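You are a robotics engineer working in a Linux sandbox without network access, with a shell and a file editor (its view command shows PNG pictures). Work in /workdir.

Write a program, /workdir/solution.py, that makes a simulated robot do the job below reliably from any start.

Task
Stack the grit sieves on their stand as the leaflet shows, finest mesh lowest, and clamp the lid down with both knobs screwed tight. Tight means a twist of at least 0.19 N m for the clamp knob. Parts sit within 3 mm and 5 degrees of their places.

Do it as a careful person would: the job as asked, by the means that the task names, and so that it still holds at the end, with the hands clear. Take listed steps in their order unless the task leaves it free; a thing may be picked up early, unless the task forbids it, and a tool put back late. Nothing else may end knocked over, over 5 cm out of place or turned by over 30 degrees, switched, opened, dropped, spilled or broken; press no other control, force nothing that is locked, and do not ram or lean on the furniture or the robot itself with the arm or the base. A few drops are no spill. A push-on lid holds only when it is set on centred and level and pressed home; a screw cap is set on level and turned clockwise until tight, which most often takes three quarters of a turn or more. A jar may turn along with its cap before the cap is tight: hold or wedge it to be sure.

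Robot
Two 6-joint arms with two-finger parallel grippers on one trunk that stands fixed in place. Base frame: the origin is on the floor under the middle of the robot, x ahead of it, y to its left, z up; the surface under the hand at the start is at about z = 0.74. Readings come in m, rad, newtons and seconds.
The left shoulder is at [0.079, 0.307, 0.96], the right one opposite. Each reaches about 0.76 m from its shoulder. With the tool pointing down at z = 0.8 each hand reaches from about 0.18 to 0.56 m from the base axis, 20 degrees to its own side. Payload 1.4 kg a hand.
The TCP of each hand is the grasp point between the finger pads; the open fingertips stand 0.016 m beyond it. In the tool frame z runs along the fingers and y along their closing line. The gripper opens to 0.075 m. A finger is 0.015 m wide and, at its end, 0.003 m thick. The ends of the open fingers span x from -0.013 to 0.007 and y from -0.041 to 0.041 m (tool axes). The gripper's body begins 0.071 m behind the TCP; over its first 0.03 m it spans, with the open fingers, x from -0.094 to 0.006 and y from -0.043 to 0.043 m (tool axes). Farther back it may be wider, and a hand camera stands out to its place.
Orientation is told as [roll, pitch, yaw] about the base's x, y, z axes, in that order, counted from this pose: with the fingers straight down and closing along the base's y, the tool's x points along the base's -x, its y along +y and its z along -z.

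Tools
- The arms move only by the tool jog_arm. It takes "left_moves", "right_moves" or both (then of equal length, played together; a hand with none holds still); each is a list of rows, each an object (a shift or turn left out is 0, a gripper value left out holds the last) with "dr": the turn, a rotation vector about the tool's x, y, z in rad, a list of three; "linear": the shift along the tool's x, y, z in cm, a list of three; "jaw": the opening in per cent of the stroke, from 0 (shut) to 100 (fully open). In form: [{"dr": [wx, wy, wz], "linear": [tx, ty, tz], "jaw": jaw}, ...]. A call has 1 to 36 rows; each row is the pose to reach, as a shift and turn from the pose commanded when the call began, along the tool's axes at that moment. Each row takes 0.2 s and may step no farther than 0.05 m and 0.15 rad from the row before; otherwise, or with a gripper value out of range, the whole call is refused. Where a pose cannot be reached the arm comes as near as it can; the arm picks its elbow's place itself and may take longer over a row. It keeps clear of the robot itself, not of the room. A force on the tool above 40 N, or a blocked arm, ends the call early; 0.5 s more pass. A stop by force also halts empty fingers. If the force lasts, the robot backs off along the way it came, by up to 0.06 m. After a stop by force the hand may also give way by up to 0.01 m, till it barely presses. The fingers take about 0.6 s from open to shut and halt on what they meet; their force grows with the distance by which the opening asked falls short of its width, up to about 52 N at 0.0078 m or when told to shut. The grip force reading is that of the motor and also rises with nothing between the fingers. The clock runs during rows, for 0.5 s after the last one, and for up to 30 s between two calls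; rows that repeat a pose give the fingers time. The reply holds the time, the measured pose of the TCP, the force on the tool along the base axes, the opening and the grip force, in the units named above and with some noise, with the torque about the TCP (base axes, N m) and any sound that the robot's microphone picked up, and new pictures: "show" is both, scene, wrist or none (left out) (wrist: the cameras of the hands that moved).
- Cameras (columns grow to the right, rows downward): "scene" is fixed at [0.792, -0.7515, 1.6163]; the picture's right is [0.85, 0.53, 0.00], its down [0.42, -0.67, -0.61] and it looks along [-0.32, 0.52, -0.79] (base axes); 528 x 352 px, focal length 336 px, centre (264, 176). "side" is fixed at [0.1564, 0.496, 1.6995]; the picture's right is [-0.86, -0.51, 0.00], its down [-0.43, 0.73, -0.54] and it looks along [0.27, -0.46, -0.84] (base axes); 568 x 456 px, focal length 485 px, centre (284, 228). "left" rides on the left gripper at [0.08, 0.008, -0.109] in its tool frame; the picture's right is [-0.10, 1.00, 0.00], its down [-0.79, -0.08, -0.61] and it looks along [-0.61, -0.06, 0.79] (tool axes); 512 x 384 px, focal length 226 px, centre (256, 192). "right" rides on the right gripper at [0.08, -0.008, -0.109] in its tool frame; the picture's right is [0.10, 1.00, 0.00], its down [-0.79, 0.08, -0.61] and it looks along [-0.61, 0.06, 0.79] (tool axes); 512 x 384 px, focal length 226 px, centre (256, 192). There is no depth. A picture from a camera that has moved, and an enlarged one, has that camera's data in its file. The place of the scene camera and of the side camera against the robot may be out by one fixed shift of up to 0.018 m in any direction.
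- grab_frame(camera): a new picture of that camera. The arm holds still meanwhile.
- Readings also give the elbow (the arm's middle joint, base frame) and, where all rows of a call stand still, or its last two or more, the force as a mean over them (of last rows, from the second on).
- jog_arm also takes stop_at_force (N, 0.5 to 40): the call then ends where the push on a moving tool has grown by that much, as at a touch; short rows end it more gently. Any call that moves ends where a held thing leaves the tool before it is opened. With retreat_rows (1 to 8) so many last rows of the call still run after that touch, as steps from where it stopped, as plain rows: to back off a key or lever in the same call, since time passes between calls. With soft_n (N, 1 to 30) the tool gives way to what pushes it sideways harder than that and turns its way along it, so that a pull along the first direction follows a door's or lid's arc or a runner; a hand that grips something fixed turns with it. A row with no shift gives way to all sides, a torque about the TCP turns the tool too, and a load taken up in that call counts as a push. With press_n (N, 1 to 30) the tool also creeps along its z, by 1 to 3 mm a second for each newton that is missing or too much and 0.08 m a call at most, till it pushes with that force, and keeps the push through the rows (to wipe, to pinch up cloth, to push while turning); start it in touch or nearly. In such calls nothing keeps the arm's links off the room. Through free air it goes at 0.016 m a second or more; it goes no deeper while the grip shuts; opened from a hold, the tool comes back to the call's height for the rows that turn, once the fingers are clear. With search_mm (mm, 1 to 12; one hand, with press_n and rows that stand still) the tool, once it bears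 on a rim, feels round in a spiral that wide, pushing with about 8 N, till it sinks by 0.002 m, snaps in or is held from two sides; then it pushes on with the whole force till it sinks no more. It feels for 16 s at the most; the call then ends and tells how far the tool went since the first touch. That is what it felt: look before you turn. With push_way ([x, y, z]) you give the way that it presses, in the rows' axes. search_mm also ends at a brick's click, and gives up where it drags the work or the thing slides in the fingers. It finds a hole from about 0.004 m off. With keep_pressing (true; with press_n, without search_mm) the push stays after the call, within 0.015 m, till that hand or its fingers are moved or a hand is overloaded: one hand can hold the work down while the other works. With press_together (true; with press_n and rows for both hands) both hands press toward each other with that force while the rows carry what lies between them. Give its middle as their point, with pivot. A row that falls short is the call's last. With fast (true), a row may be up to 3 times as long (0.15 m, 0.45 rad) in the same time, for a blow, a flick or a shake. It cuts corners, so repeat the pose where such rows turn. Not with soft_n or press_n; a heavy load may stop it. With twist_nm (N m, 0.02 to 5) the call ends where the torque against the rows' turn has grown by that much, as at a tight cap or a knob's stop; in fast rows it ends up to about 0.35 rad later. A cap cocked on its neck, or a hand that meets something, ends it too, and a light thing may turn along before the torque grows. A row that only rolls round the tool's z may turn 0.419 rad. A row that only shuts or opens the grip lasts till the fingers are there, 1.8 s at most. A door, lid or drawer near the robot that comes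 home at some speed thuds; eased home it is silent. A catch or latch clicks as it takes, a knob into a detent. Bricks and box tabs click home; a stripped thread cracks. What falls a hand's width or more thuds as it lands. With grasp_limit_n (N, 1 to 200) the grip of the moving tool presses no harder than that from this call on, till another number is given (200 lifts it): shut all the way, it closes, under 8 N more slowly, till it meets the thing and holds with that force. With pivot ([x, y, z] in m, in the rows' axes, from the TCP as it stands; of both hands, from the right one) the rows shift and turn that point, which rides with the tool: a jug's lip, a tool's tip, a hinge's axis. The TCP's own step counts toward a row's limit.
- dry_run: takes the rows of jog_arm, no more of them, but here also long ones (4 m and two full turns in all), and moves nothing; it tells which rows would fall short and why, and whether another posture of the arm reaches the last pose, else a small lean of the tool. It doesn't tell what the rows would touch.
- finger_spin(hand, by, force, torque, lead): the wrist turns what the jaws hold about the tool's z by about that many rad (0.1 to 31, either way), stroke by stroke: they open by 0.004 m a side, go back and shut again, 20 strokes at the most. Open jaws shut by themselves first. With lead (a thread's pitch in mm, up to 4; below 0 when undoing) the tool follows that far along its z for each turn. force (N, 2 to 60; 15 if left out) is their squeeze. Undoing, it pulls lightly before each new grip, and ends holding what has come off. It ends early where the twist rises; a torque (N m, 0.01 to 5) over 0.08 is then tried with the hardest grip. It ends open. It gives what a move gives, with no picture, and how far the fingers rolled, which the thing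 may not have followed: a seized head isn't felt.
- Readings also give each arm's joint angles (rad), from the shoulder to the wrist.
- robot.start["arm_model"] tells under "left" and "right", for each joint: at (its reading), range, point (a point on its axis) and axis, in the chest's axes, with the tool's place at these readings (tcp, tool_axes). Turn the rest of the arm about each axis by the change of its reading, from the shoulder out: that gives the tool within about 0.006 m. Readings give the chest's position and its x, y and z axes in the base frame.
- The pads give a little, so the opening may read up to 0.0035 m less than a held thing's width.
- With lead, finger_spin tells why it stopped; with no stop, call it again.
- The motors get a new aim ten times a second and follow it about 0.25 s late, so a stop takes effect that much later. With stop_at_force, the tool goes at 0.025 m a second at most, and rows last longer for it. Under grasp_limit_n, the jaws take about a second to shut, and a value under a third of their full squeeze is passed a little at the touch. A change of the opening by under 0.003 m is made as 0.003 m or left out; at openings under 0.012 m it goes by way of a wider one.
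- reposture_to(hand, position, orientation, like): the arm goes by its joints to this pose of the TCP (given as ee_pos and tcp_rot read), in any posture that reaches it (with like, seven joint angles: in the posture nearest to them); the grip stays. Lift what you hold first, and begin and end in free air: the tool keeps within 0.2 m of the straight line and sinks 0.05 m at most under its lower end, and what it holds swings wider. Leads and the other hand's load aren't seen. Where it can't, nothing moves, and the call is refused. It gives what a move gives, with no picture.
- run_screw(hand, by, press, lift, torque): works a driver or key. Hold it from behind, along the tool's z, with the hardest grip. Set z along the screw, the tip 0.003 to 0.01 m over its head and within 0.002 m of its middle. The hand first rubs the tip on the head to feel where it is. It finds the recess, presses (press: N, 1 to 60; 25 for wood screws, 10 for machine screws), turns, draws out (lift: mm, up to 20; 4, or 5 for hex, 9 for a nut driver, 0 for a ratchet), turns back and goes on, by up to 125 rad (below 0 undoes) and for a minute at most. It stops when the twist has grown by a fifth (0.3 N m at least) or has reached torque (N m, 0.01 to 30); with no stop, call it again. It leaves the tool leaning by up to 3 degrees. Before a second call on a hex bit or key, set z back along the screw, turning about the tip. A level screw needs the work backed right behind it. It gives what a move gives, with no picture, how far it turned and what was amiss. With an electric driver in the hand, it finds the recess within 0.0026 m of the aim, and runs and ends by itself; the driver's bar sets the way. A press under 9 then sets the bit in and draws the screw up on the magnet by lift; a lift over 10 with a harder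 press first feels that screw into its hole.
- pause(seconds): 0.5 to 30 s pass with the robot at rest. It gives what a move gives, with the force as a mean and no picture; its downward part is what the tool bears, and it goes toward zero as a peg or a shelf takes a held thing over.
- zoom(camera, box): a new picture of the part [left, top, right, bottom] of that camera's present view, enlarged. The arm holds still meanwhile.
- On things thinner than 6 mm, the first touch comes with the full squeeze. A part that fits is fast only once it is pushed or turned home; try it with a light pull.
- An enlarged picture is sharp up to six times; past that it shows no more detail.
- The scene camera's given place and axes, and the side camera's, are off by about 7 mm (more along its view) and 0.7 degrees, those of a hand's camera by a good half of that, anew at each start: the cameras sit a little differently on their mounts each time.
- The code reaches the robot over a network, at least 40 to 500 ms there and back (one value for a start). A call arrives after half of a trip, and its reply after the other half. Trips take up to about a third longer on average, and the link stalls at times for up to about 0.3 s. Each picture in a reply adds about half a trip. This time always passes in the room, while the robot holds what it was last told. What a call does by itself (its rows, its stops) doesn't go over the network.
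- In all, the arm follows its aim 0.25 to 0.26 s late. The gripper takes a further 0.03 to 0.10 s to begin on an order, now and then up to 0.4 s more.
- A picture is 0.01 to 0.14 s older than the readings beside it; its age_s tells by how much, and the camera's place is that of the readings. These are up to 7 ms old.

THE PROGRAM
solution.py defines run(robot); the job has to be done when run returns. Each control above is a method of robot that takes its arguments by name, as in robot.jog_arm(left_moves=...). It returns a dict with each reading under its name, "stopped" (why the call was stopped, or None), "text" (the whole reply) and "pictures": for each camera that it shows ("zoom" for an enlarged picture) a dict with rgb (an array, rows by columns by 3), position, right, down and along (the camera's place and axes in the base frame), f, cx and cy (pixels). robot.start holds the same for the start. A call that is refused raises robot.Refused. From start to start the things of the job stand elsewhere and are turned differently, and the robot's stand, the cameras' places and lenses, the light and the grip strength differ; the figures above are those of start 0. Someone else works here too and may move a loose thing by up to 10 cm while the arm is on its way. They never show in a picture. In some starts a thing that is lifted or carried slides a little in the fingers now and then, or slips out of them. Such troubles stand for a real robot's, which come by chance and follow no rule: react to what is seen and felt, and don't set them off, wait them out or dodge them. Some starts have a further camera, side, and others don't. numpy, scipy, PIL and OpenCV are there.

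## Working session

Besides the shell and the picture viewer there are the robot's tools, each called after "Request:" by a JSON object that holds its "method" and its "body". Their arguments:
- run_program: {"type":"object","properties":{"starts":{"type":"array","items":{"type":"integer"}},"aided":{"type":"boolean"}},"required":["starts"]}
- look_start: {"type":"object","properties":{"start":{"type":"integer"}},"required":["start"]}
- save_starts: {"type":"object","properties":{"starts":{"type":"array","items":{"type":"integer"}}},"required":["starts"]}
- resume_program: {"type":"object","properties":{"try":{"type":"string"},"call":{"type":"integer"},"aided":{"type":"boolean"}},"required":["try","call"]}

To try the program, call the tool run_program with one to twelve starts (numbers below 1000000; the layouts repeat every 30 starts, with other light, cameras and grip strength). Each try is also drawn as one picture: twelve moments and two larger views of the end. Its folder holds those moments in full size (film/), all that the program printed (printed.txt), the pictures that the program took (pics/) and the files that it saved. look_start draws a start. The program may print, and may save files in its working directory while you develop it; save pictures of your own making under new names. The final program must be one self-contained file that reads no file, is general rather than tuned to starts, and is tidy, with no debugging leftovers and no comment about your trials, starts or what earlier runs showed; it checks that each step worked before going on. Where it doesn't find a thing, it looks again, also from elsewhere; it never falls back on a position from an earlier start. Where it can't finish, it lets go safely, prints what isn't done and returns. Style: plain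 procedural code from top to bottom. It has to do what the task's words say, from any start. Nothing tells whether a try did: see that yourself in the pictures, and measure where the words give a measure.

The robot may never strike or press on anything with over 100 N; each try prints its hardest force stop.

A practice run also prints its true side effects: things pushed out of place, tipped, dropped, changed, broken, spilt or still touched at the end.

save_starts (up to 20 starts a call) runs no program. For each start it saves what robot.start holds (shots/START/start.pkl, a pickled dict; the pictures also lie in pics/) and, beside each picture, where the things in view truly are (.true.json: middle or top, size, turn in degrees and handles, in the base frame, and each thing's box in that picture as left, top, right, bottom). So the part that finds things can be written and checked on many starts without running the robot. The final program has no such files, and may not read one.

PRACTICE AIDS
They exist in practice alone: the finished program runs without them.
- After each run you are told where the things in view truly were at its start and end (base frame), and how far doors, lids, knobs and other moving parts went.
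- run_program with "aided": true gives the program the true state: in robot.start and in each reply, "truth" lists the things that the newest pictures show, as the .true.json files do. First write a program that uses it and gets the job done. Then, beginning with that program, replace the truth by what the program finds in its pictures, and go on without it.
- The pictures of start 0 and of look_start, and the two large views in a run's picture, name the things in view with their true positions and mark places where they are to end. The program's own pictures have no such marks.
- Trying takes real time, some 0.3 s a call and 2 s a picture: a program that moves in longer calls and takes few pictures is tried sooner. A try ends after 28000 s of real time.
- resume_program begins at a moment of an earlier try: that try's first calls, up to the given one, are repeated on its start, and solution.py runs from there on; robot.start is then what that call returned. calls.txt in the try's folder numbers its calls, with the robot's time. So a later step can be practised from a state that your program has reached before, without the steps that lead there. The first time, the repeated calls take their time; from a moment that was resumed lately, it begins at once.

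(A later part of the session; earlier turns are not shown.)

Request:
{"method": "run_program", "body": {"starts": [312,313,314,315,316,317,318,319,320,321,322,323], "aided": false}}

```text
start 312: the program ran to its end; ended at 1510 s after 785 calls; force stops 0; side effects: none; picture: runs/041_start312/film.png
truly, at the start (base frame, m): sieve stand middle [0.513, 0.11, 0.863], turned 58.0 degrees; catch pan middle [0.47, 0.288, 0.757], turned -83.0 degrees; sieve frame middle [0.593, 0.356, 0.758], turned -1.0 degrees; red mesh insert middle [0.307, -0.093, 0.752], turned 158.0 degrees; sieve frame middle [0.348, 0.436, 0.758], turned 81.0 degrees; yellow mesh insert middle [0.567, -0.109, 0.752], turned -58.0 degrees; sieve frame middle [0.602, 0.557, 0.758], turned 4.0 degrees; green mesh insert middle [0.343, 0.058, 0.752], turned -68.0 degrees; sieve frame middle [0.48, 0.424, 0.758], turned 71.0 degrees; blue mesh insert middle [0.347, -0.315, 0.752], turned -176.0 degrees; filling collar middle [0.373, 0.578, 0.762], turned 126.0 degrees; sieve lid middle [0.728, -0.165, 0.755], turned -110.0 degrees; clamp bar middle [0.306, 0.23, 0.746], turned 101.0 degrees; clamp knob middle [0.431, -0.203, 0.747], turned -49.0 degrees; clamp knob middle [0.39, -0.051, 0.747], turned -97.0 degrees
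truly, at the end (base frame, m): sieve stand middle [0.513, 0.11, 0.863], turned 58.0 degrees; catch pan middle [0.513, 0.109, 0.773], turned -83.0 degrees; sieve frame middle [0.513, 0.109, 0.8], turned 2.0 degrees; red mesh insert middle [0.514, 0.11, 0.802], turned -171.0 degrees; sieve frame middle [0.513, 0.109, 0.856], turned 85.0 degrees; yellow mesh insert middle [0.515, 0.109, 0.83], turned -61.0 degrees; sieve frame middle [0.513, 0.108, 0.884], turned -18.0 degrees; green mesh insert middle [0.513, 0.11, 0.858], turned -58.0 degrees; sieve frame middle [0.514, 0.109, 0.828], turned -23.0 degrees; blue mesh insert middle [0.514, 0.108, 0.886], turned -137.0 degrees; filling collar middle [0.513, 0.109, 0.916], turned 89.0 degrees; sieve lid middle [0.512, 0.11, 0.945], turned -73.0 degrees; clamp bar middle [0.513, 0.111, 0.967], turned 58.0 degrees; clamp knob middle [0.472, 0.044, 0.98], turned -41.0 degrees; clamp knob middle [0.554, 0.176, 0.98], turned -82.0 degrees
A knob bears a twist of 0.47 N m.
A knob bears a twist of 0.43 N m.
The sieves are stacked and clamped.

start 313: the program ran to its end; ended at 1639 s after 783 calls; force stops 0; side effects: none; picture: runs/041_start313/film.png
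truly, at the start (base frame, m): sieve stand middle [0.496, 0.1, 0.863], turned -90.0 degrees; catch pan middle [0.31, 0.263, 0.757], turned 8.0 degrees; sieve frame middle [0.45, 0.265, 0.758], turned -95.0 degrees; red mesh insert middle [0.312, -0.149, 0.752], turned -10.0 degrees; sieve frame middle [0.626, 0.101, 0.758], turned 89.0 degrees; yellow mesh insert middle [0.528, -0.297, 0.752], turned 42.0 degrees; sieve frame middle [0.597, 0.326, 0.758], turned 166.0 degrees; green mesh insert middle [0.426, -0.152, 0.752], turned -121.0 degrees; sieve frame middle [0.362, 0.386, 0.758], turned 153.0 degrees; blue mesh insert middle [0.33, -0.299, 0.752], turned -126.0 degrees; filling collar middle [0.682, 0.493, 0.762], turned 171.0 degrees; sieve lid middle [0.673, -0.298, 0.755], turned 161.0 degrees; clamp bar middle [0.335, 0.023, 0.746], turned 62.0 degrees; clamp knob middle [0.557, -0.122, 0.747], turned 139.0 degrees; clamp knob middle [0.43, -0.41, 0.747], turned 102.0 degrees
truly, at the end (base frame, m): sieve stand middle [0.496, 0.1, 0.863], turned -90.0 degrees; catch pan middle [0.497, 0.1, 0.773], turned -18.0 degrees; sieve frame middle [0.497, 0.1, 0.828], turned -61.0 degrees; red mesh insert middle [0.497, 0.1, 0.802], turned 50.0 degrees; sieve frame middle [0.497, 0.099, 0.8], turned 53.0 degrees; yellow mesh insert middle [0.497, 0.1, 0.83], turned 58.0 degrees; sieve frame middle [0.496, 0.1, 0.856], turned 101.0 degrees; green mesh insert middle [0.496, 0.101, 0.858], turned -83.0 degrees; sieve frame middle [0.496, 0.1, 0.884], turned 59.0 degrees; blue mesh insert middle [0.496, 0.099, 0.886], turned -63.0 degrees; filling collar middle [0.496, 0.1, 0.916], turned 119.0 degrees; sieve lid middle [0.496, 0.098, 0.945], turned -168.0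 degrees; clamp bar middle [0.497, 0.099, 0.967], turned -90.0 degrees; clamp knob middle [0.496, 0.022, 0.98], turned 134.0 degrees; clamp knob middle [0.496, 0.178, 0.98], turned -179.0 degrees
A knob bears a twist of 0.40 N m.
A knob bears a twist of 0.37 N m.
The sieves are stacked and clamped.

start 314: the program ran to its end; ended at 1719 s after 759 calls; force stops 0; side effects: none; picture: runs/041_start314/film.png
truly, at the start (base frame, m): sieve stand middle [0.5, -0.171, 0.863], turned -160.0 degrees; catch pan middle [0.256, -0.142, 0.757], turned -70.0 degrees; sieve frame middle [0.501, 0.013, 0.758], turned -102.0 degrees; red mesh insert middle [0.424, -0.368, 0.752], turned -95.0 degrees; sieve frame middle [0.557, 0.131, 0.758], turned -99.0 degrees; yellow mesh insert middle [0.421, -0.54, 0.752], turned 149.0 degrees; sieve frame middle [0.602, 0.261, 0.758], turned -177.0 degrees; green mesh insert middle [0.278, -0.453, 0.752], turned 33.0 degrees; sieve frame middle [0.352, 0.094, 0.758], turned -52.0 degrees; blue mesh insert middle [0.564, -0.498, 0.752], turned 146.0 degrees; filling collar middle [0.3, 0.251, 0.762], turned -16.0 degrees; sieve lid middle [0.586, -0.633, 0.755], turned -103.0 degrees; clamp bar middle [0.351, -0.149, 0.746], turned -88.0 degrees; clamp knob middle [0.284, -0.564, 0.747], turned 41.0 degrees; clamp knob middle [0.291, -0.356, 0.747], turned -75.0 degrees; leaflet middle [0.744, -0.226, 0.873], turned -87.0 degrees
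truly, at the end (base frame, m): sieve stand middle [0.5, -0.171, 0.863], turned -160.0 degrees; catch pan middle [0.5, -0.171, 0.773], turned -78.0 degrees; sieve frame middle [0.5, -0.172, 0.8], turned -140.0 degrees; red mesh insert middle [0.501, -0.172, 0.802], turned 25.0 degrees; sieve frame middle [0.499, -0.172, 0.856], turned -120.0 degrees; yellow mesh insert middle [0.499, -0.173, 0.83], turned 102.0 degrees; sieve frame middle [0.499, -0.172, 0.884], turned 149.0 degrees; green mesh insert middle [0.499, -0.172, 0.858], turned 24.0 degrees; sieve frame middle [0.5, -0.173, 0.828], turned -103.0 degrees; blue mesh insert middle [0.498, -0.173, 0.886], turned 118.0 degrees; filling collar middle [0.499, -0.172, 0.916], turned -77.0 degrees; sieve lid middle [0.5, -0.173, 0.945], turned -58.0 degrees; clamp bar middle [0.499, -0.172, 0.967], turned -161.0 degrees; clamp knob middle [0.426, -0.198, 0.98], turned 88.0 degrees; clamp knob middle [0.573, -0.145, 0.98], turned -15.0 degrees; small blue echeveria middle [0.336, 0.721, 0.77], turned -90.0 degrees
A knob bears a twist of 0.37 N m.
A knob bears a twist of 0.37 N m.
The sieves are stacked and clamped.

start 315: the program ran to its end; ended at 1577 s after 848 calls; force stops 0; side effects: none; picture: runs/041_start315/film.png
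truly, at the start (base frame, m): sieve stand middle [0.579, 0.002, 0.863], turned -87.0 degrees; catch pan middle [0.399, 0.209, 0.757], turned -91.0 degrees; sieve frame middle [0.533, 0.181, 0.758], turned -85.0 degrees; red mesh insert middle [0.565, -0.176, 0.752], turned -76.0 degrees; sieve frame middle [0.571, 0.326, 0.758], turned 73.0 degrees; yellow mesh insert middle [0.4, -0.379, 0.752], turned 104.0 degrees; sieve frame middle [0.49, 0.516, 0.758], turned 33.0 degrees; green mesh insert middle [0.399, -0.191, 0.752], turned -116.0 degrees; sieve frame middle [0.457, 0.039, 0.758], turned 180.0 degrees; blue mesh insert middle [0.524, -0.284, 0.752], turned -103.0 degrees; filling collar middle [0.391, 0.362, 0.762], turned -126.0 degrees; sieve lid middle [0.531, -0.41, 0.755], turned -34.0 degrees; clamp bar middle [0.341, -0.009, 0.746], turned -113.0 degrees; clamp knob middle [0.373, -0.303, 0.747], turned -89.0 degrees; clamp knob middle [0.305, -0.214, 0.747], turned 11.0 degrees
truly, at the end (base frame, m): sieve stand middle [0.579, 0.002, 0.863], turned -87.0 degrees; catch pan middle [0.579, 0.002, 0.773], turned -114.0 degrees; sieve frame middle [0.579, 0.002, 0.828], turned -113.0 degrees; red mesh insert middle [0.579, 0.003, 0.802], turned -83.0 degrees; sieve frame middle [0.578, 0.003, 0.856], turned 31.0 degrees; yellow mesh insert middle [0.578, 0.001, 0.83], turned 135.0 degrees; sieve frame middle [0.578, 0.003, 0.884], turned -5.0 degrees; green mesh insert middle [0.579, 0.002, 0.858], turned -116.0 degrees; sieve frame middle [0.579, 0.002, 0.8], turned -173.0 degrees; blue mesh insert middle [0.578, 0.003, 0.886], turned -64.0 degrees; filling collar middle [0.579, 0.003, 0.916], turned -171.0 degrees; sieve lid middle [0.579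, 0.002, 0.945], turned 11.0 degrees; clamp bar middle [0.579, 0.002, 0.967], turned -87.0 degrees; clamp knob middle [0.575, 0.08, 0.98], turned -57.0 degrees; clamp knob middle [0.583, -0.076, 0.98], turned -46.0 degrees
A knob bears a twist of 0.32 N m.
A knob bears a twist of 0.37 N m.
The sieves are stacked and clamped.

start 316: the program ran to its end; ended at 1364 s after 698 calls; force stops 0; side effects: none; picture: runs/041_start316/film.png
truly, at the start (base frame, m): sieve stand middle [0.496, 0.1, 0.863], turned -90.0 degrees; catch pan middle [0.35, 0.262, 0.757], turned 52.0 degrees; sieve frame middle [0.491, 0.283, 0.758], turned -87.0 degrees; red mesh insert middle [0.541, -0.093, 0.752], turned -146.0 degrees; sieve frame middle [0.626, 0.365, 0.758], turned -82.0 degrees; yellow mesh insert middle [0.35, 0.1, 0.752], turned 134.0 degrees; sieve frame middle [0.614, 0.523, 0.758], turned -49.0 degrees; green mesh insert middle [0.35, -0.149, 0.752], turned -147.0 degrees; sieve frame middle [0.389, 0.421, 0.758], turned 110.0 degrees; blue mesh insert middle [0.525, -0.256, 0.752], turned 140.0 degrees; filling collar middle [0.458, 0.579, 0.762], turned 41.0 degrees; sieve lid middle [0.352, -0.341, 0.755], turned 138.0 degrees; clamp bar middle [0.597, 0.144, 0.746], turned 88.0 degrees; clamp knob middle [0.433, -0.186, 0.747], turned 173.0 degrees; clamp knob middle [0.329, -0.244, 0.747], turned -175.0 degrees
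truly, at the end (base frame, m): sieve stand middle [0.496, 0.1, 0.863], turned -90.0 degrees; catch pan middle [0.497, 0.1, 0.773], turned -4.0 degrees; sieve frame middle [0.496, 0.1, 0.8], turned -111.0 degrees; red mesh insert middle [0.497, 0.1, 0.802], turned -153.0 degrees; sieve frame middle [0.496, 0.1, 0.828], turned -151.0 degrees; yellow mesh insert middle [0.496, 0.099, 0.83], turned 155.0 degrees; sieve frame middle [0.495, 0.1, 0.884], turned -98.0 degrees; green mesh insert middle [0.495, 0.1, 0.858], turned -95.0 degrees; sieve frame middle [0.496, 0.1, 0.856], turned 32.0 degrees; filling collar middle [0.496, 0.099, 0.916], turned -45.0 degrees; sieve lid middle [0.496, 0.1, 0.945], turned -155.0 degrees; clamp bar middle [0.496, 0.1, 0.967], turned -91.0 degrees; clamp knob middle [0.496, 0.178, 0.98], turned -169.0 degrees; clamp knob middle [0.496, 0.022, 0.98], turned -159.0 degrees
A knob bears a twist of 0.33 N m.
A knob bears a twist of 0.47 N m.
The sieves are stacked and clamped.

start 317: the program ran to its end; ended at 1623 s after 676 calls; force stops 0; side effects: none; picture: runs/041_start317/film.png
truly, at the start (base frame, m): sieve stand middle [0.487, 0.143, 0.863], turned -102.0 degrees; catch pan middle [0.259, 0.266, 0.757], turned -90.0 degrees; sieve frame middle [0.395, 0.327, 0.758], turned 166.0 degrees; red mesh insert middle [0.307, -0.288, 0.752], turned 154.0 degrees; sieve frame middle [0.526, 0.463, 0.758], turned -89.0 degrees; yellow mesh insert middle [0.262, -0.092, 0.752], turned -88.0 degrees; sieve frame middle [0.581, 0.617, 0.758], turned 96.0 degrees; green mesh insert middle [0.523, -0.11, 0.752], turned 1.0 degrees; sieve frame middle [0.274, 0.401, 0.758], turned 3.0 degrees; blue mesh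 insert middle [0.408, -0.079, 0.752], turned 85.0 degrees; filling collar middle [0.3, 0.586, 0.762], turned -74.0 degrees; sieve lid middle [0.606, -0.26, 0.755], turned -76.0 degrees; clamp bar middle [0.293, 0.107, 0.746], turned -79.0 degrees; clamp knob middle [0.454, -0.282, 0.747], turned 123.0 degrees; clamp knob middle [0.327, -0.166, 0.747], turned 175.0 degrees
truly, at the end (base frame, m): sieve stand middle [0.486, 0.143, 0.863], turned -102.0 degrees; catch pan middle [0.486, 0.143, 0.773], turned -126.0 degrees; sieve frame middle [0.486, 0.142, 0.8], turned 110.0 degrees; red mesh insert middle [0.485, 0.142, 0.802], turned -169.0 degrees; sieve frame middle [0.486, 0.143, 0.828], turned 177.0 degrees; yellow mesh insert middle [0.487, 0.142, 0.83], turned -43.0 degrees; sieve frame middle [0.487, 0.142, 0.884], turned 25.0 degrees; green mesh insert middle [0.486, 0.143, 0.858], turned 32.0 degrees; sieve frame middle [0.487, 0.143, 0.856], turned -82.0 degrees; blue mesh insert middle [0.487, 0.142, 0.886], turned 107.0 degrees; filling collar middle [0.487, 0.142, 0.916], turned -175.0 degrees; sieve lid middle [0.486, 0.143, 0.945], turned -31.0 degrees; clamp bar middle [0.486, 0.144, 0.967], turned -102.0 degrees; clamp knob middle [0.47, 0.066, 0.98], turned 146.0 degrees; clamp knob middle [0.503, 0.219, 0.98], turned -159.0 degrees
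A knob bears a twist of 0.41 N m.
A knob bears a twist of 0.38 N m.
The sieves are stacked and clamped.

start 318: the program ran to its end; ended at 1545 s after 754 calls; force stops 0; side effects: none; picture: runs/041_start318/film.png
truly, at the start (base frame, m): sieve stand middle [0.557, 0.003, 0.863], turned -95.0 degrees; catch pan middle [0.374, 0.168, 0.757], turned 71.0 degrees; sieve frame middle [0.488, 0.187, 0.758], turned -88.0 degrees; red mesh insert middle [0.575, -0.167, 0.752], turned 162.0 degrees; sieve frame middle [0.5, 0.326, 0.758], turned -119.0 degrees; yellow mesh insert middle [0.457, -0.18, 0.752], turned 142.0 degrees; sieve frame middle [0.647, 0.399, 0.758], turned -164.0 degrees; green mesh insert middle [0.33, -0.179, 0.752], turned 15.0 degrees; sieve frame middle [0.3, 0.282, 0.758], turned -179.0 degrees; blue mesh insert middle [0.54, -0.291, 0.752], turned 89.0 degrees; filling collar middle [0.368, 0.446, 0.762], turned 91.0 degrees; sieve lid middle [0.505, -0.405, 0.755], turned 46.0 degrees; clamp bar middle [0.374, -0.029, 0.746], turned -38.0 degrees; clamp knob middle [0.355, -0.431, 0.747], turned -145.0 degrees; clamp knob middle [0.372, -0.346, 0.747], turned 141.0 degrees
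truly, at the end (base frame, m): sieve stand middle [0.557, 0.003, 0.863], turned -95.0 degrees; catch pan middle [0.558, 0.004, 0.773], turned 81.0 degrees; sieve frame middle [0.558, 0.004, 0.8], turned -134.0 degrees; red mesh insert middle [0.558, 0.003, 0.802], turned 154.0 degrees; sieve frame middle [0.557, 0.003, 0.828], turned 178.0 degrees; yellow mesh insert middle [0.557, 0.002, 0.83], turned 179.0 degrees; sieve frame middle [0.558, 0.003, 0.884], turned 142.0 degrees; green mesh insert middle [0.557, 0.003, 0.858], turned 62.0 degrees; sieve frame middle [0.557, 0.004, 0.856], turned 134.0 degrees; blue mesh insert middle [0.559, 0.003, 0.886], turned 104.0 degrees; filling collar middle [0.559, 0.003, 0.916], turned 32.0 degrees; sieve lid middle [0.558, 0.003, 0.945], turned 86.0 degrees; clamp bar middle [0.557, 0.003, 0.967], turned 85.0 degrees; clamp knob middle [0.551, -0.074, 0.98], turned -119.0 degrees; clamp knob middle [0.564, 0.081, 0.98], turned -168.0 degrees
The frame slipped out of the fingers.
A knob bears a twist of 0.39 N m.
A knob bears a twist of 0.34 N m.
The sieves are stacked and clamped.

start 319: the program ran to its end; ended at 1385 s after 673 calls; force stops 0; side effects: none; picture: runs/041_start319/film.png
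truly, at the start (base frame, m): sieve stand middle [0.459, -0.263, 0.863], turned -8.0 degrees; catch pan middle [0.317, 0.059, 0.757], turned 1.0 degrees; sieve frame middle [0.518, -0.109, 0.758], turned -98.0 degrees; red mesh insert middle [0.455, -0.451, 0.752], turned 33.0 degrees; sieve frame middle [0.461, 0.17, 0.758], turned 128.0 degrees; yellow mesh insert middle [0.212, -0.543, 0.752], turned -80.0 degrees; sieve frame middle [0.45, 0.304, 0.758], turned 88.0 degrees; green mesh insert middle [0.219, -0.36, 0.752], turned 13.0 degrees; sieve frame middle [0.204, 0.087, 0.758], turned 161.0 degrees; blue mesh insert middle [0.328, -0.453, 0.752], turned -80.0 degrees; filling collar middle [0.305, 0.296, 0.762], turned 117.0 degrees; sieve lid middle [0.42, -0.671, 0.755], turned -153.0 degrees; clamp bar middle [0.266, -0.206, 0.746], turned -65.0 degrees; clamp knob middle [0.272, -0.672, 0.747], turned -25.0 degrees; clamp knob middle [0.322, -0.616, 0.747], turned 121.0 degrees
truly, at the end (base frame, m): sieve stand middle [0.459, -0.263, 0.863], turned -8.0 degrees; catch pan middle [0.458, -0.263, 0.773], turned -42.0 degrees; sieve frame middle [0.459, -0.263, 0.8], turned -110.0 degrees; red mesh insert middle [0.46, -0.263, 0.802], turned 124.0 degrees; sieve frame middle [0.46, -0.263, 0.828], turned 100.0 degrees; yellow mesh insert middle [0.459, -0.263, 0.83], turned 34.0 degrees; sieve frame middle [0.459, -0.263, 0.884], turned 58.0 degrees; green mesh insert middle [0.459, -0.263, 0.858], turned 156.0 degrees; sieve frame middle [0.459, -0.263, 0.856], turned 89.0 degrees; blue mesh insert middle [0.458, -0.263, 0.886], turned 11.0 degrees; filling collar middle [0.46, -0.263, 0.916], turned 62.0 degrees; sieve lid middle [0.461,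 -0.262, 0.945], turned -100.0 degrees; clamp bar middle [0.459, -0.263, 0.967], turned 171.0 degrees; clamp knob middle [0.382, -0.252, 0.98], turned 10.0 degrees; clamp knob middle [0.536, -0.274, 0.98], turned 152.0 degrees; small blue echeveria middle [0.286, 0.671, 0.77], turned -90.0 degrees
The frame slipped out of the fingers.
A knob bears a twist of 0.37 N m.
A knob bears a twist of 0.35 N m.
The sieves are stacked and clamped.

start 320: the program ran to its end; ended at 1400 s after 678 calls; force stops 0; side effects: none; picture: runs/041_start320/film.png
truly, at the start (base frame, m): sieve stand middle [0.479, -0.285, 0.863], turned 180.0 degrees; catch pan middle [0.422, -0.091, 0.757], turned -5.0 degrees; sieve frame middle [0.563, -0.14, 0.758], turned 107.0 degrees; red mesh insert middle [0.563, -0.457, 0.752], turned 16.0 degrees; sieve frame middle [0.533, 0.066, 0.758], turned -164.0 degrees; yellow mesh insert middle [0.296, -0.687, 0.752], turned 78.0 degrees; sieve frame middle [0.644, 0.099, 0.758], turned 88.0 degrees; green mesh insert middle [0.257, -0.465, 0.752], turned 175.0 degrees; sieve frame middle [0.381, 0.068, 0.758], turned -171.0 degrees; blue mesh insert middle [0.386, -0.486, 0.752], turned -15.0 degrees; filling collar middle [0.505, 0.235, 0.762], turned 37.0 degrees; sieve lid middle [0.505, -0.74, 0.755], turned 94.0 degrees; clamp bar middle [0.313, -0.263, 0.746], turned 88.0 degrees; clamp knob middle [0.261, -0.31, 0.747], turned -148.0 degrees; clamp knob middle [0.44, -0.611, 0.747], turned 2.0 degrees; small blue echeveria middle [0.336, 0.621, 0.77], turned -90.0 degrees
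truly, at the end (base frame, m): sieve stand middle [0.479, -0.285, 0.863], turned 180.0 degrees; catch pan middle [0.48, -0.285, 0.773], turned -4.0 degrees; sieve frame middle [0.479, -0.285, 0.8], turned 108.0 degrees; red mesh insert middle [0.48, -0.284, 0.802], turned -52.0 degrees; sieve frame middle [0.48, -0.285, 0.828], turned 133.0 degrees; yellow mesh insert middle [0.479, -0.284, 0.83], turned -154.0 degrees; sieve frame middle [0.478, -0.285, 0.884], turned -31.0 degrees; green mesh insert middle [0.479, -0.286, 0.858], turned -49.0 degrees; sieve frame middle [0.479, -0.285, 0.856], turned 148.0 degrees; blue mesh insert middle [0.478, -0.285, 0.886], turned -56.0 degrees; filling collar middle [0.478, -0.285, 0.916], turned -76.0 degrees; sieve lid middle [0.479, -0.285, 0.945], turned 140.0 degrees; clamp bar middle [0.48, -0.284, 0.967], turned 179.0 degrees; clamp knob middle [0.557, -0.285, 0.98], turned -100.0 degrees; clamp knob middle [0.401, -0.284, 0.98], turned 25.0 degrees; small blue echeveria middle [0.336, 0.621, 0.77], turned -90.0 degrees
The frame slipped out of the fingers.
A knob bears a twist of 0.42 N m.
A knob bears a twist of 0.34 N m.
The sieves are stacked and clamped.

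start 321: the program ran to its end; ended at 1300 s after 826 calls; force stops 0; side effects: none; picture: runs/041_start321/film.png
truly, at the start (base frame, m): sieve stand middle [0.455, 0.27, 0.863], turned -179.0 degrees; catch pan middle [0.35, 0.416, 0.757], turned -76.0 degrees; sieve frame middle [0.499, 0.413, 0.758], turned 80.0 degrees; red mesh insert middle [0.564, 0.008, 0.752], turned -26.0 degrees; sieve frame middle [0.582, 0.554, 0.758], turned -5.0 degrees; yellow mesh insert middle [0.301, -0.09, 0.752], turned -142.0 degrees; sieve frame middle [0.512, 0.675, 0.758], turned 127.0 degrees; green mesh insert middle [0.434, 0.06, 0.752], turned -104.0 degrees; sieve frame middle [0.337, 0.538, 0.758], turned -89.0 degrees; blue mesh insert middle [0.428, -0.104, 0.752], turned 162.0 degrees; filling collar middle [0.295, 0.655, 0.762], turned 145.0 degrees; sieve lid middle [0.438, -0.221, 0.755], turned 93.0 degrees; clamp bar middle [0.236, 0.417, 0.746], turned 72.0 degrees; clamp knob middle [0.564, 0.13, 0.747], turned 66.0 degrees; clamp knob middle [0.312, -0.199, 0.747], turned 171.0 degrees
truly, at the end (base frame, m): sieve stand middle [0.454, 0.271, 0.863], turned -179.0 degrees; catch pan middle [0.454, 0.271, 0.773], turned -119.0 degrees; sieve frame middle [0.454, 0.27, 0.8], turned 37.0 degrees; red mesh insert middle [0.453, 0.27, 0.802], turned 89.0 degrees; sieve frame middle [0.456, 0.27, 0.856], turned -44.0 degrees; yellow mesh insert middle [0.456, 0.27, 0.83], turned 144.0 degrees; sieve frame middle [0.455, 0.271, 0.884], turned 74.0 degrees; green mesh insert middle [0.456, 0.27, 0.858], turned -141.0 degrees; sieve frame middle [0.455, 0.27, 0.828], turned -146.0 degrees; blue mesh insert middle [0.456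, 0.272, 0.886], turned 140.0 degrees; filling collar middle [0.455, 0.271, 0.916], turned 85.0 degrees; sieve lid middle [0.455, 0.271, 0.945], turned 139.0 degrees; clamp bar middle [0.454, 0.271, 0.967], turned 1.0 degrees; clamp knob middle [0.532, 0.272, 0.98], turned 64.0 degrees; clamp knob middle [0.376, 0.27, 0.98], turned -145.0 degrees
The frame slipped out of the fingers.
The bar slipped out of the fingers.
A knob bears a twist of 0.40 N m.
A knob bears a twist of 0.34 N m.
The sieves are stacked and clamped.

start 322: the program ran to its end; ended at 1827 s after 870 calls; force stops 0; side effects: none; picture: runs/041_start322/film.png
truly, at the start (base frame, m): sieve stand middle [0.545, -0.207, 0.863], turned 6.0 degrees; catch pan middle [0.3, -0.145, 0.757], turned 6.0 degrees; sieve frame middle [0.608, -0.051, 0.758], turned 73.0 degrees; red mesh insert middle [0.611, -0.356, 0.752], turned -43.0 degrees; sieve frame middle [0.564, 0.078, 0.758], turned -79.0 degrees; yellow mesh insert middle [0.402, -0.398, 0.752], turned 107.0 degrees; sieve frame middle [0.52, 0.258, 0.758], turned -51.0 degrees; green mesh insert middle [0.387, -0.52, 0.752], turned 91.0 degrees; sieve frame middle [0.389, 0.096, 0.758], turned 171.0 degrees; blue mesh insert middle [0.604, -0.49, 0.752], turned -99.0 degrees; filling collar middle [0.354, 0.267, 0.762], turned -19.0 degrees; sieve lid middle [0.431, -0.632, 0.755], turned 147.0 degrees; clamp bar middle [0.393, -0.094, 0.746], turned -89.0 degrees; clamp knob middle [0.657, -0.568, 0.747], turned -163.0 degrees; clamp knob middle [0.307, -0.366, 0.747], turned 162.0 degrees; small blue echeveria middle [0.386, 0.671, 0.77], turned -90.0 degrees
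truly, at the end (base frame, m): sieve stand middle [0.545, -0.207, 0.863], turned 6.0 degrees; catch pan middle [0.546, -0.207, 0.773], turned 2.0 degrees; sieve frame middle [0.545, -0.207, 0.8], turned 83.0 degrees; red mesh insert middle [0.545, -0.207, 0.802], turned 55.0 degrees; sieve frame middle [0.545, -0.207, 0.828], turned -62.0 degrees; yellow mesh insert middle [0.545, -0.207, 0.83], turned -155.0 degrees; sieve frame middle [0.545, -0.207, 0.884], turned -137.0 degrees; green mesh insert middle [0.547, -0.207, 0.858], turned -132.0 degrees; sieve frame middle [0.545, -0.206, 0.856], turned 137.0 degrees; blue mesh insert middle [0.545, -0.208, 0.886], turned 0.0 degrees; filling collar middle [0.545, -0.208, 0.916], turned -47.0 degrees; sieve lid middle [0.545, -0.209, 0.945], turned -160.0 degrees; clamp bar middle [0.546, -0.207, 0.967], turned -175.0 degrees; clamp knob middle [0.468, -0.215, 0.98], turned -145.0 degrees; clamp knob middle [0.623, -0.199, 0.98], turned -137.0 degrees; small blue echeveria middle [0.386, 0.671, 0.77], turned -90.0 degrees
A knob bears a twist of 0.37 N m.
A knob bears a twist of 0.46 N m.
The sieves are stacked and clamped.

start 323: the program ran to its end; ended at 1388 s after 738 calls; force stops 0; side effects: none; picture: runs/041_start323/film.png
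truly, at the start (base frame, m): sieve stand middle [0.465, -0.211, 0.863], turned 75.0 degrees; catch pan middle [0.433, 0.031, 0.757], turned 41.0 degrees; sieve frame middle [0.608, 0.078, 0.758], turned 6.0 degrees; red mesh insert middle [0.422, -0.439, 0.752], turned -21.0 degrees; sieve frame middle [0.53, 0.216, 0.758], turned -106.0 degrees; yellow mesh insert middle [0.399, -0.569, 0.752], turned -81.0 degrees; sieve frame middle [0.434, 0.399, 0.758], turned -81.0 degrees; green mesh insert middle [0.612, -0.036, 0.752], turned -176.0 degrees; sieve frame middle [0.41, 0.174, 0.758], turned -74.0 degrees; blue mesh insert middle [0.309, -0.175, 0.752], turned -107.0 degrees; filling collar middle [0.319, 0.343, 0.762], turned 172.0 degrees; sieve lid middle [0.561, -0.42, 0.755], turned -77.0 degrees; clamp bar middle [0.305, 0.094, 0.746], turned 104.0 degrees; clamp knob middle [0.65, -0.289, 0.747], turned -132.0 degrees; clamp knob middle [0.51, -0.621, 0.747], turned 120.0 degrees; small blue echeveria middle [0.386, 0.771, 0.77], turned -90.0 degrees
truly, at the end (base frame, m): sieve stand middle [0.464, -0.211, 0.863], turned 74.0 degrees; catch pan middle [0.464, -0.211, 0.773], turned 52.0 degrees; sieve frame middle [0.464, -0.211, 0.8], turned -17.0 degrees; red mesh insert middle [0.465, -0.211, 0.802], turned 1.0 degrees; sieve frame middle [0.465, -0.21, 0.856], turned -155.0 degrees; yellow mesh insert middle [0.466, -0.211, 0.83], turned -49.0 degrees; sieve frame middle [0.465, -0.211, 0.884], turned 174.0 degrees; green mesh insert middle [0.464, -0.211, 0.858], turned -174.0 degrees; sieve frame middle [0.465, -0.211, 0.828], turned -92.0 degrees; blue mesh insert middle [0.465, -0.212, 0.886], turned -128.0 degrees; filling collar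 middle [0.466, -0.212, 0.916], turned 65.0 degrees; sieve lid middle [0.465, -0.212, 0.945], turned -50.0 degrees; clamp bar middle [0.464, -0.211, 0.967], turned 74.0 degrees; clamp knob middle [0.485, -0.136, 0.98], turned -153.0 degrees; clamp knob middle [0.443, -0.286, 0.98], turned 133.0 degrees
The pan slipped out of the fingers.
A knob bears a twist of 0.38 N m.
A knob bears a twist of 0.35 N m.
The sieves are stacked and clamped.
```

```bash
cd /workdir/runs/041_start316 && ls; ls film; ls pics | wc -l; ls pics | head -5; ls pics | tail -5; cat ../../dev/mp.py; sed -n 1,5p calls.txt | cut -c1-200
```

```text
calls.txt
film
film.png
pics
printed.txt
solution.py
00_0s.png
01_40s.png
02_90s.png
03_138s.png
04_217s.png
05_312s.png
06_486s.png
07_672s.png
08_833s.png
09_975s.png
10_1200s.png
11_1364s.png
378
000_left.json
000_left.png
000_right.json
000_right.png
000_scene.json
627_zoom.png
629_zoom.json
629_zoom.png
758_zoom.json
758_zoom.png
import sys,glob,cv2,os,numpy as np
"""python mp.py run first last cols scale : montage of the raw pictures"""
run,a,b,nc,k=sys.argv[1],int(sys.argv[2]),int(sys.argv[3]),int(sys.argv[4]),float(sys.argv[5])
fs=sorted(glob.glob(f'/workdir/runs/{run}*/pics/*.png'),key=lambda f:int(os.path.basename(f).split('_')[0]))
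fs=[f for f in fs if 'zoom' in f][a:b]
ims=[]
for f in fs:
    im=cv2.resize(cv2.imread(f),(int(512*k),int(384*k)),interpolation=cv2.INTER_AREA);cv2.putText(im,os.path.basename(f)[:-4],(3,14),0,.45,(0,255,255),1);ims.append(im)
while len(ims)%nc: ims.append(ims[0]*0)
cv2.imwrite('/tmp/m.png',np.vstack([np.hstack(ims[i:i+nc]) for i in range(0,len(ims),nc)]))
1 2.4 s jog_arm
2 4.5 s jog_arm
3 6.5 s jog_arm
4 8.6 s jog_arm
5 8.7 s zoom
```

View /workdir/runs/041_start316/film.png

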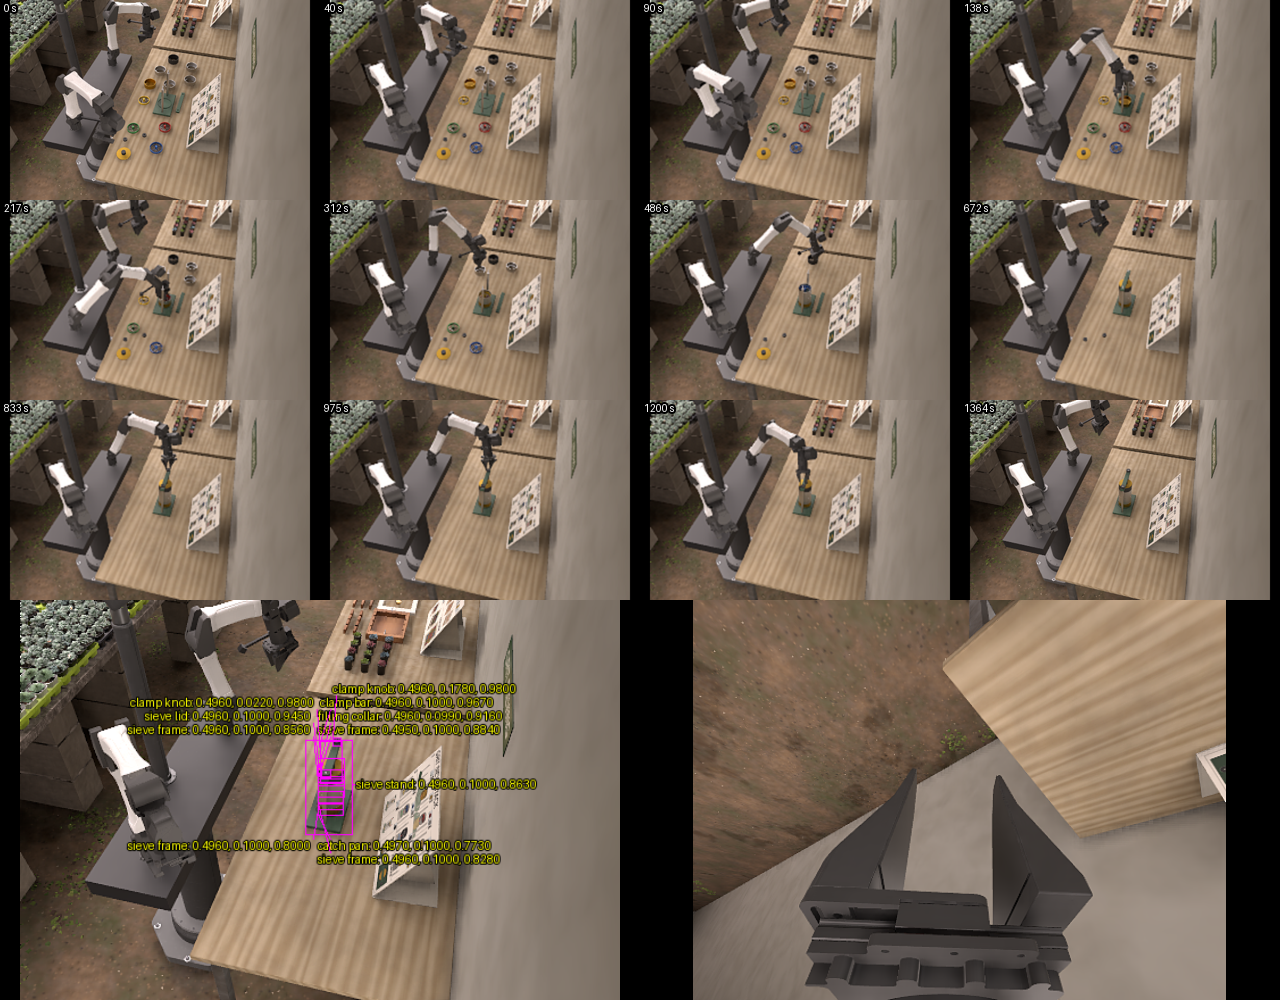

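```bash
cd /workdir/runs/041_start316 && awk '$4=="zoom"{n++; if($2>455 && $2<560) print n, $0}' calls.txt | cut -c1-40 | tr '\n' ';'; ls pics | grep zoom.png | wc -l; grep -c zoom calls.txt
```

```text
115 277 455.9 s zoom;116 279 459.3 s zoom;117 285 467.3 s zoom;118 288 477.7 s zoom;119 289 479.4 s zoom;120 291 481.8 s zoom;121 296 489.0 s zoom;122 298 496.4 s zoom;123 301 500.4 s zoom;124 304 504.0 s zoom;125 306 506.6 s zoom;126 307 507.1 s zoom;127 312 513.4 s zoom;128 315 522.6 s zoom;129 316 523.8 s zoom;130 318 526.2 s zoom;131 323 533.8 s zoom;132 325 540.0 s zoom;133 328 543.9 s zoom;134 330 545.9 s zoom;135 332 548.5 s zoom;136 333 548.9 s zoom;137 335 557.0 s zoom;185
185
```

```bash
cd /workdir/dev && python mp.py 041_start316 115 127 4 0.62
```

```text
(no output)
```

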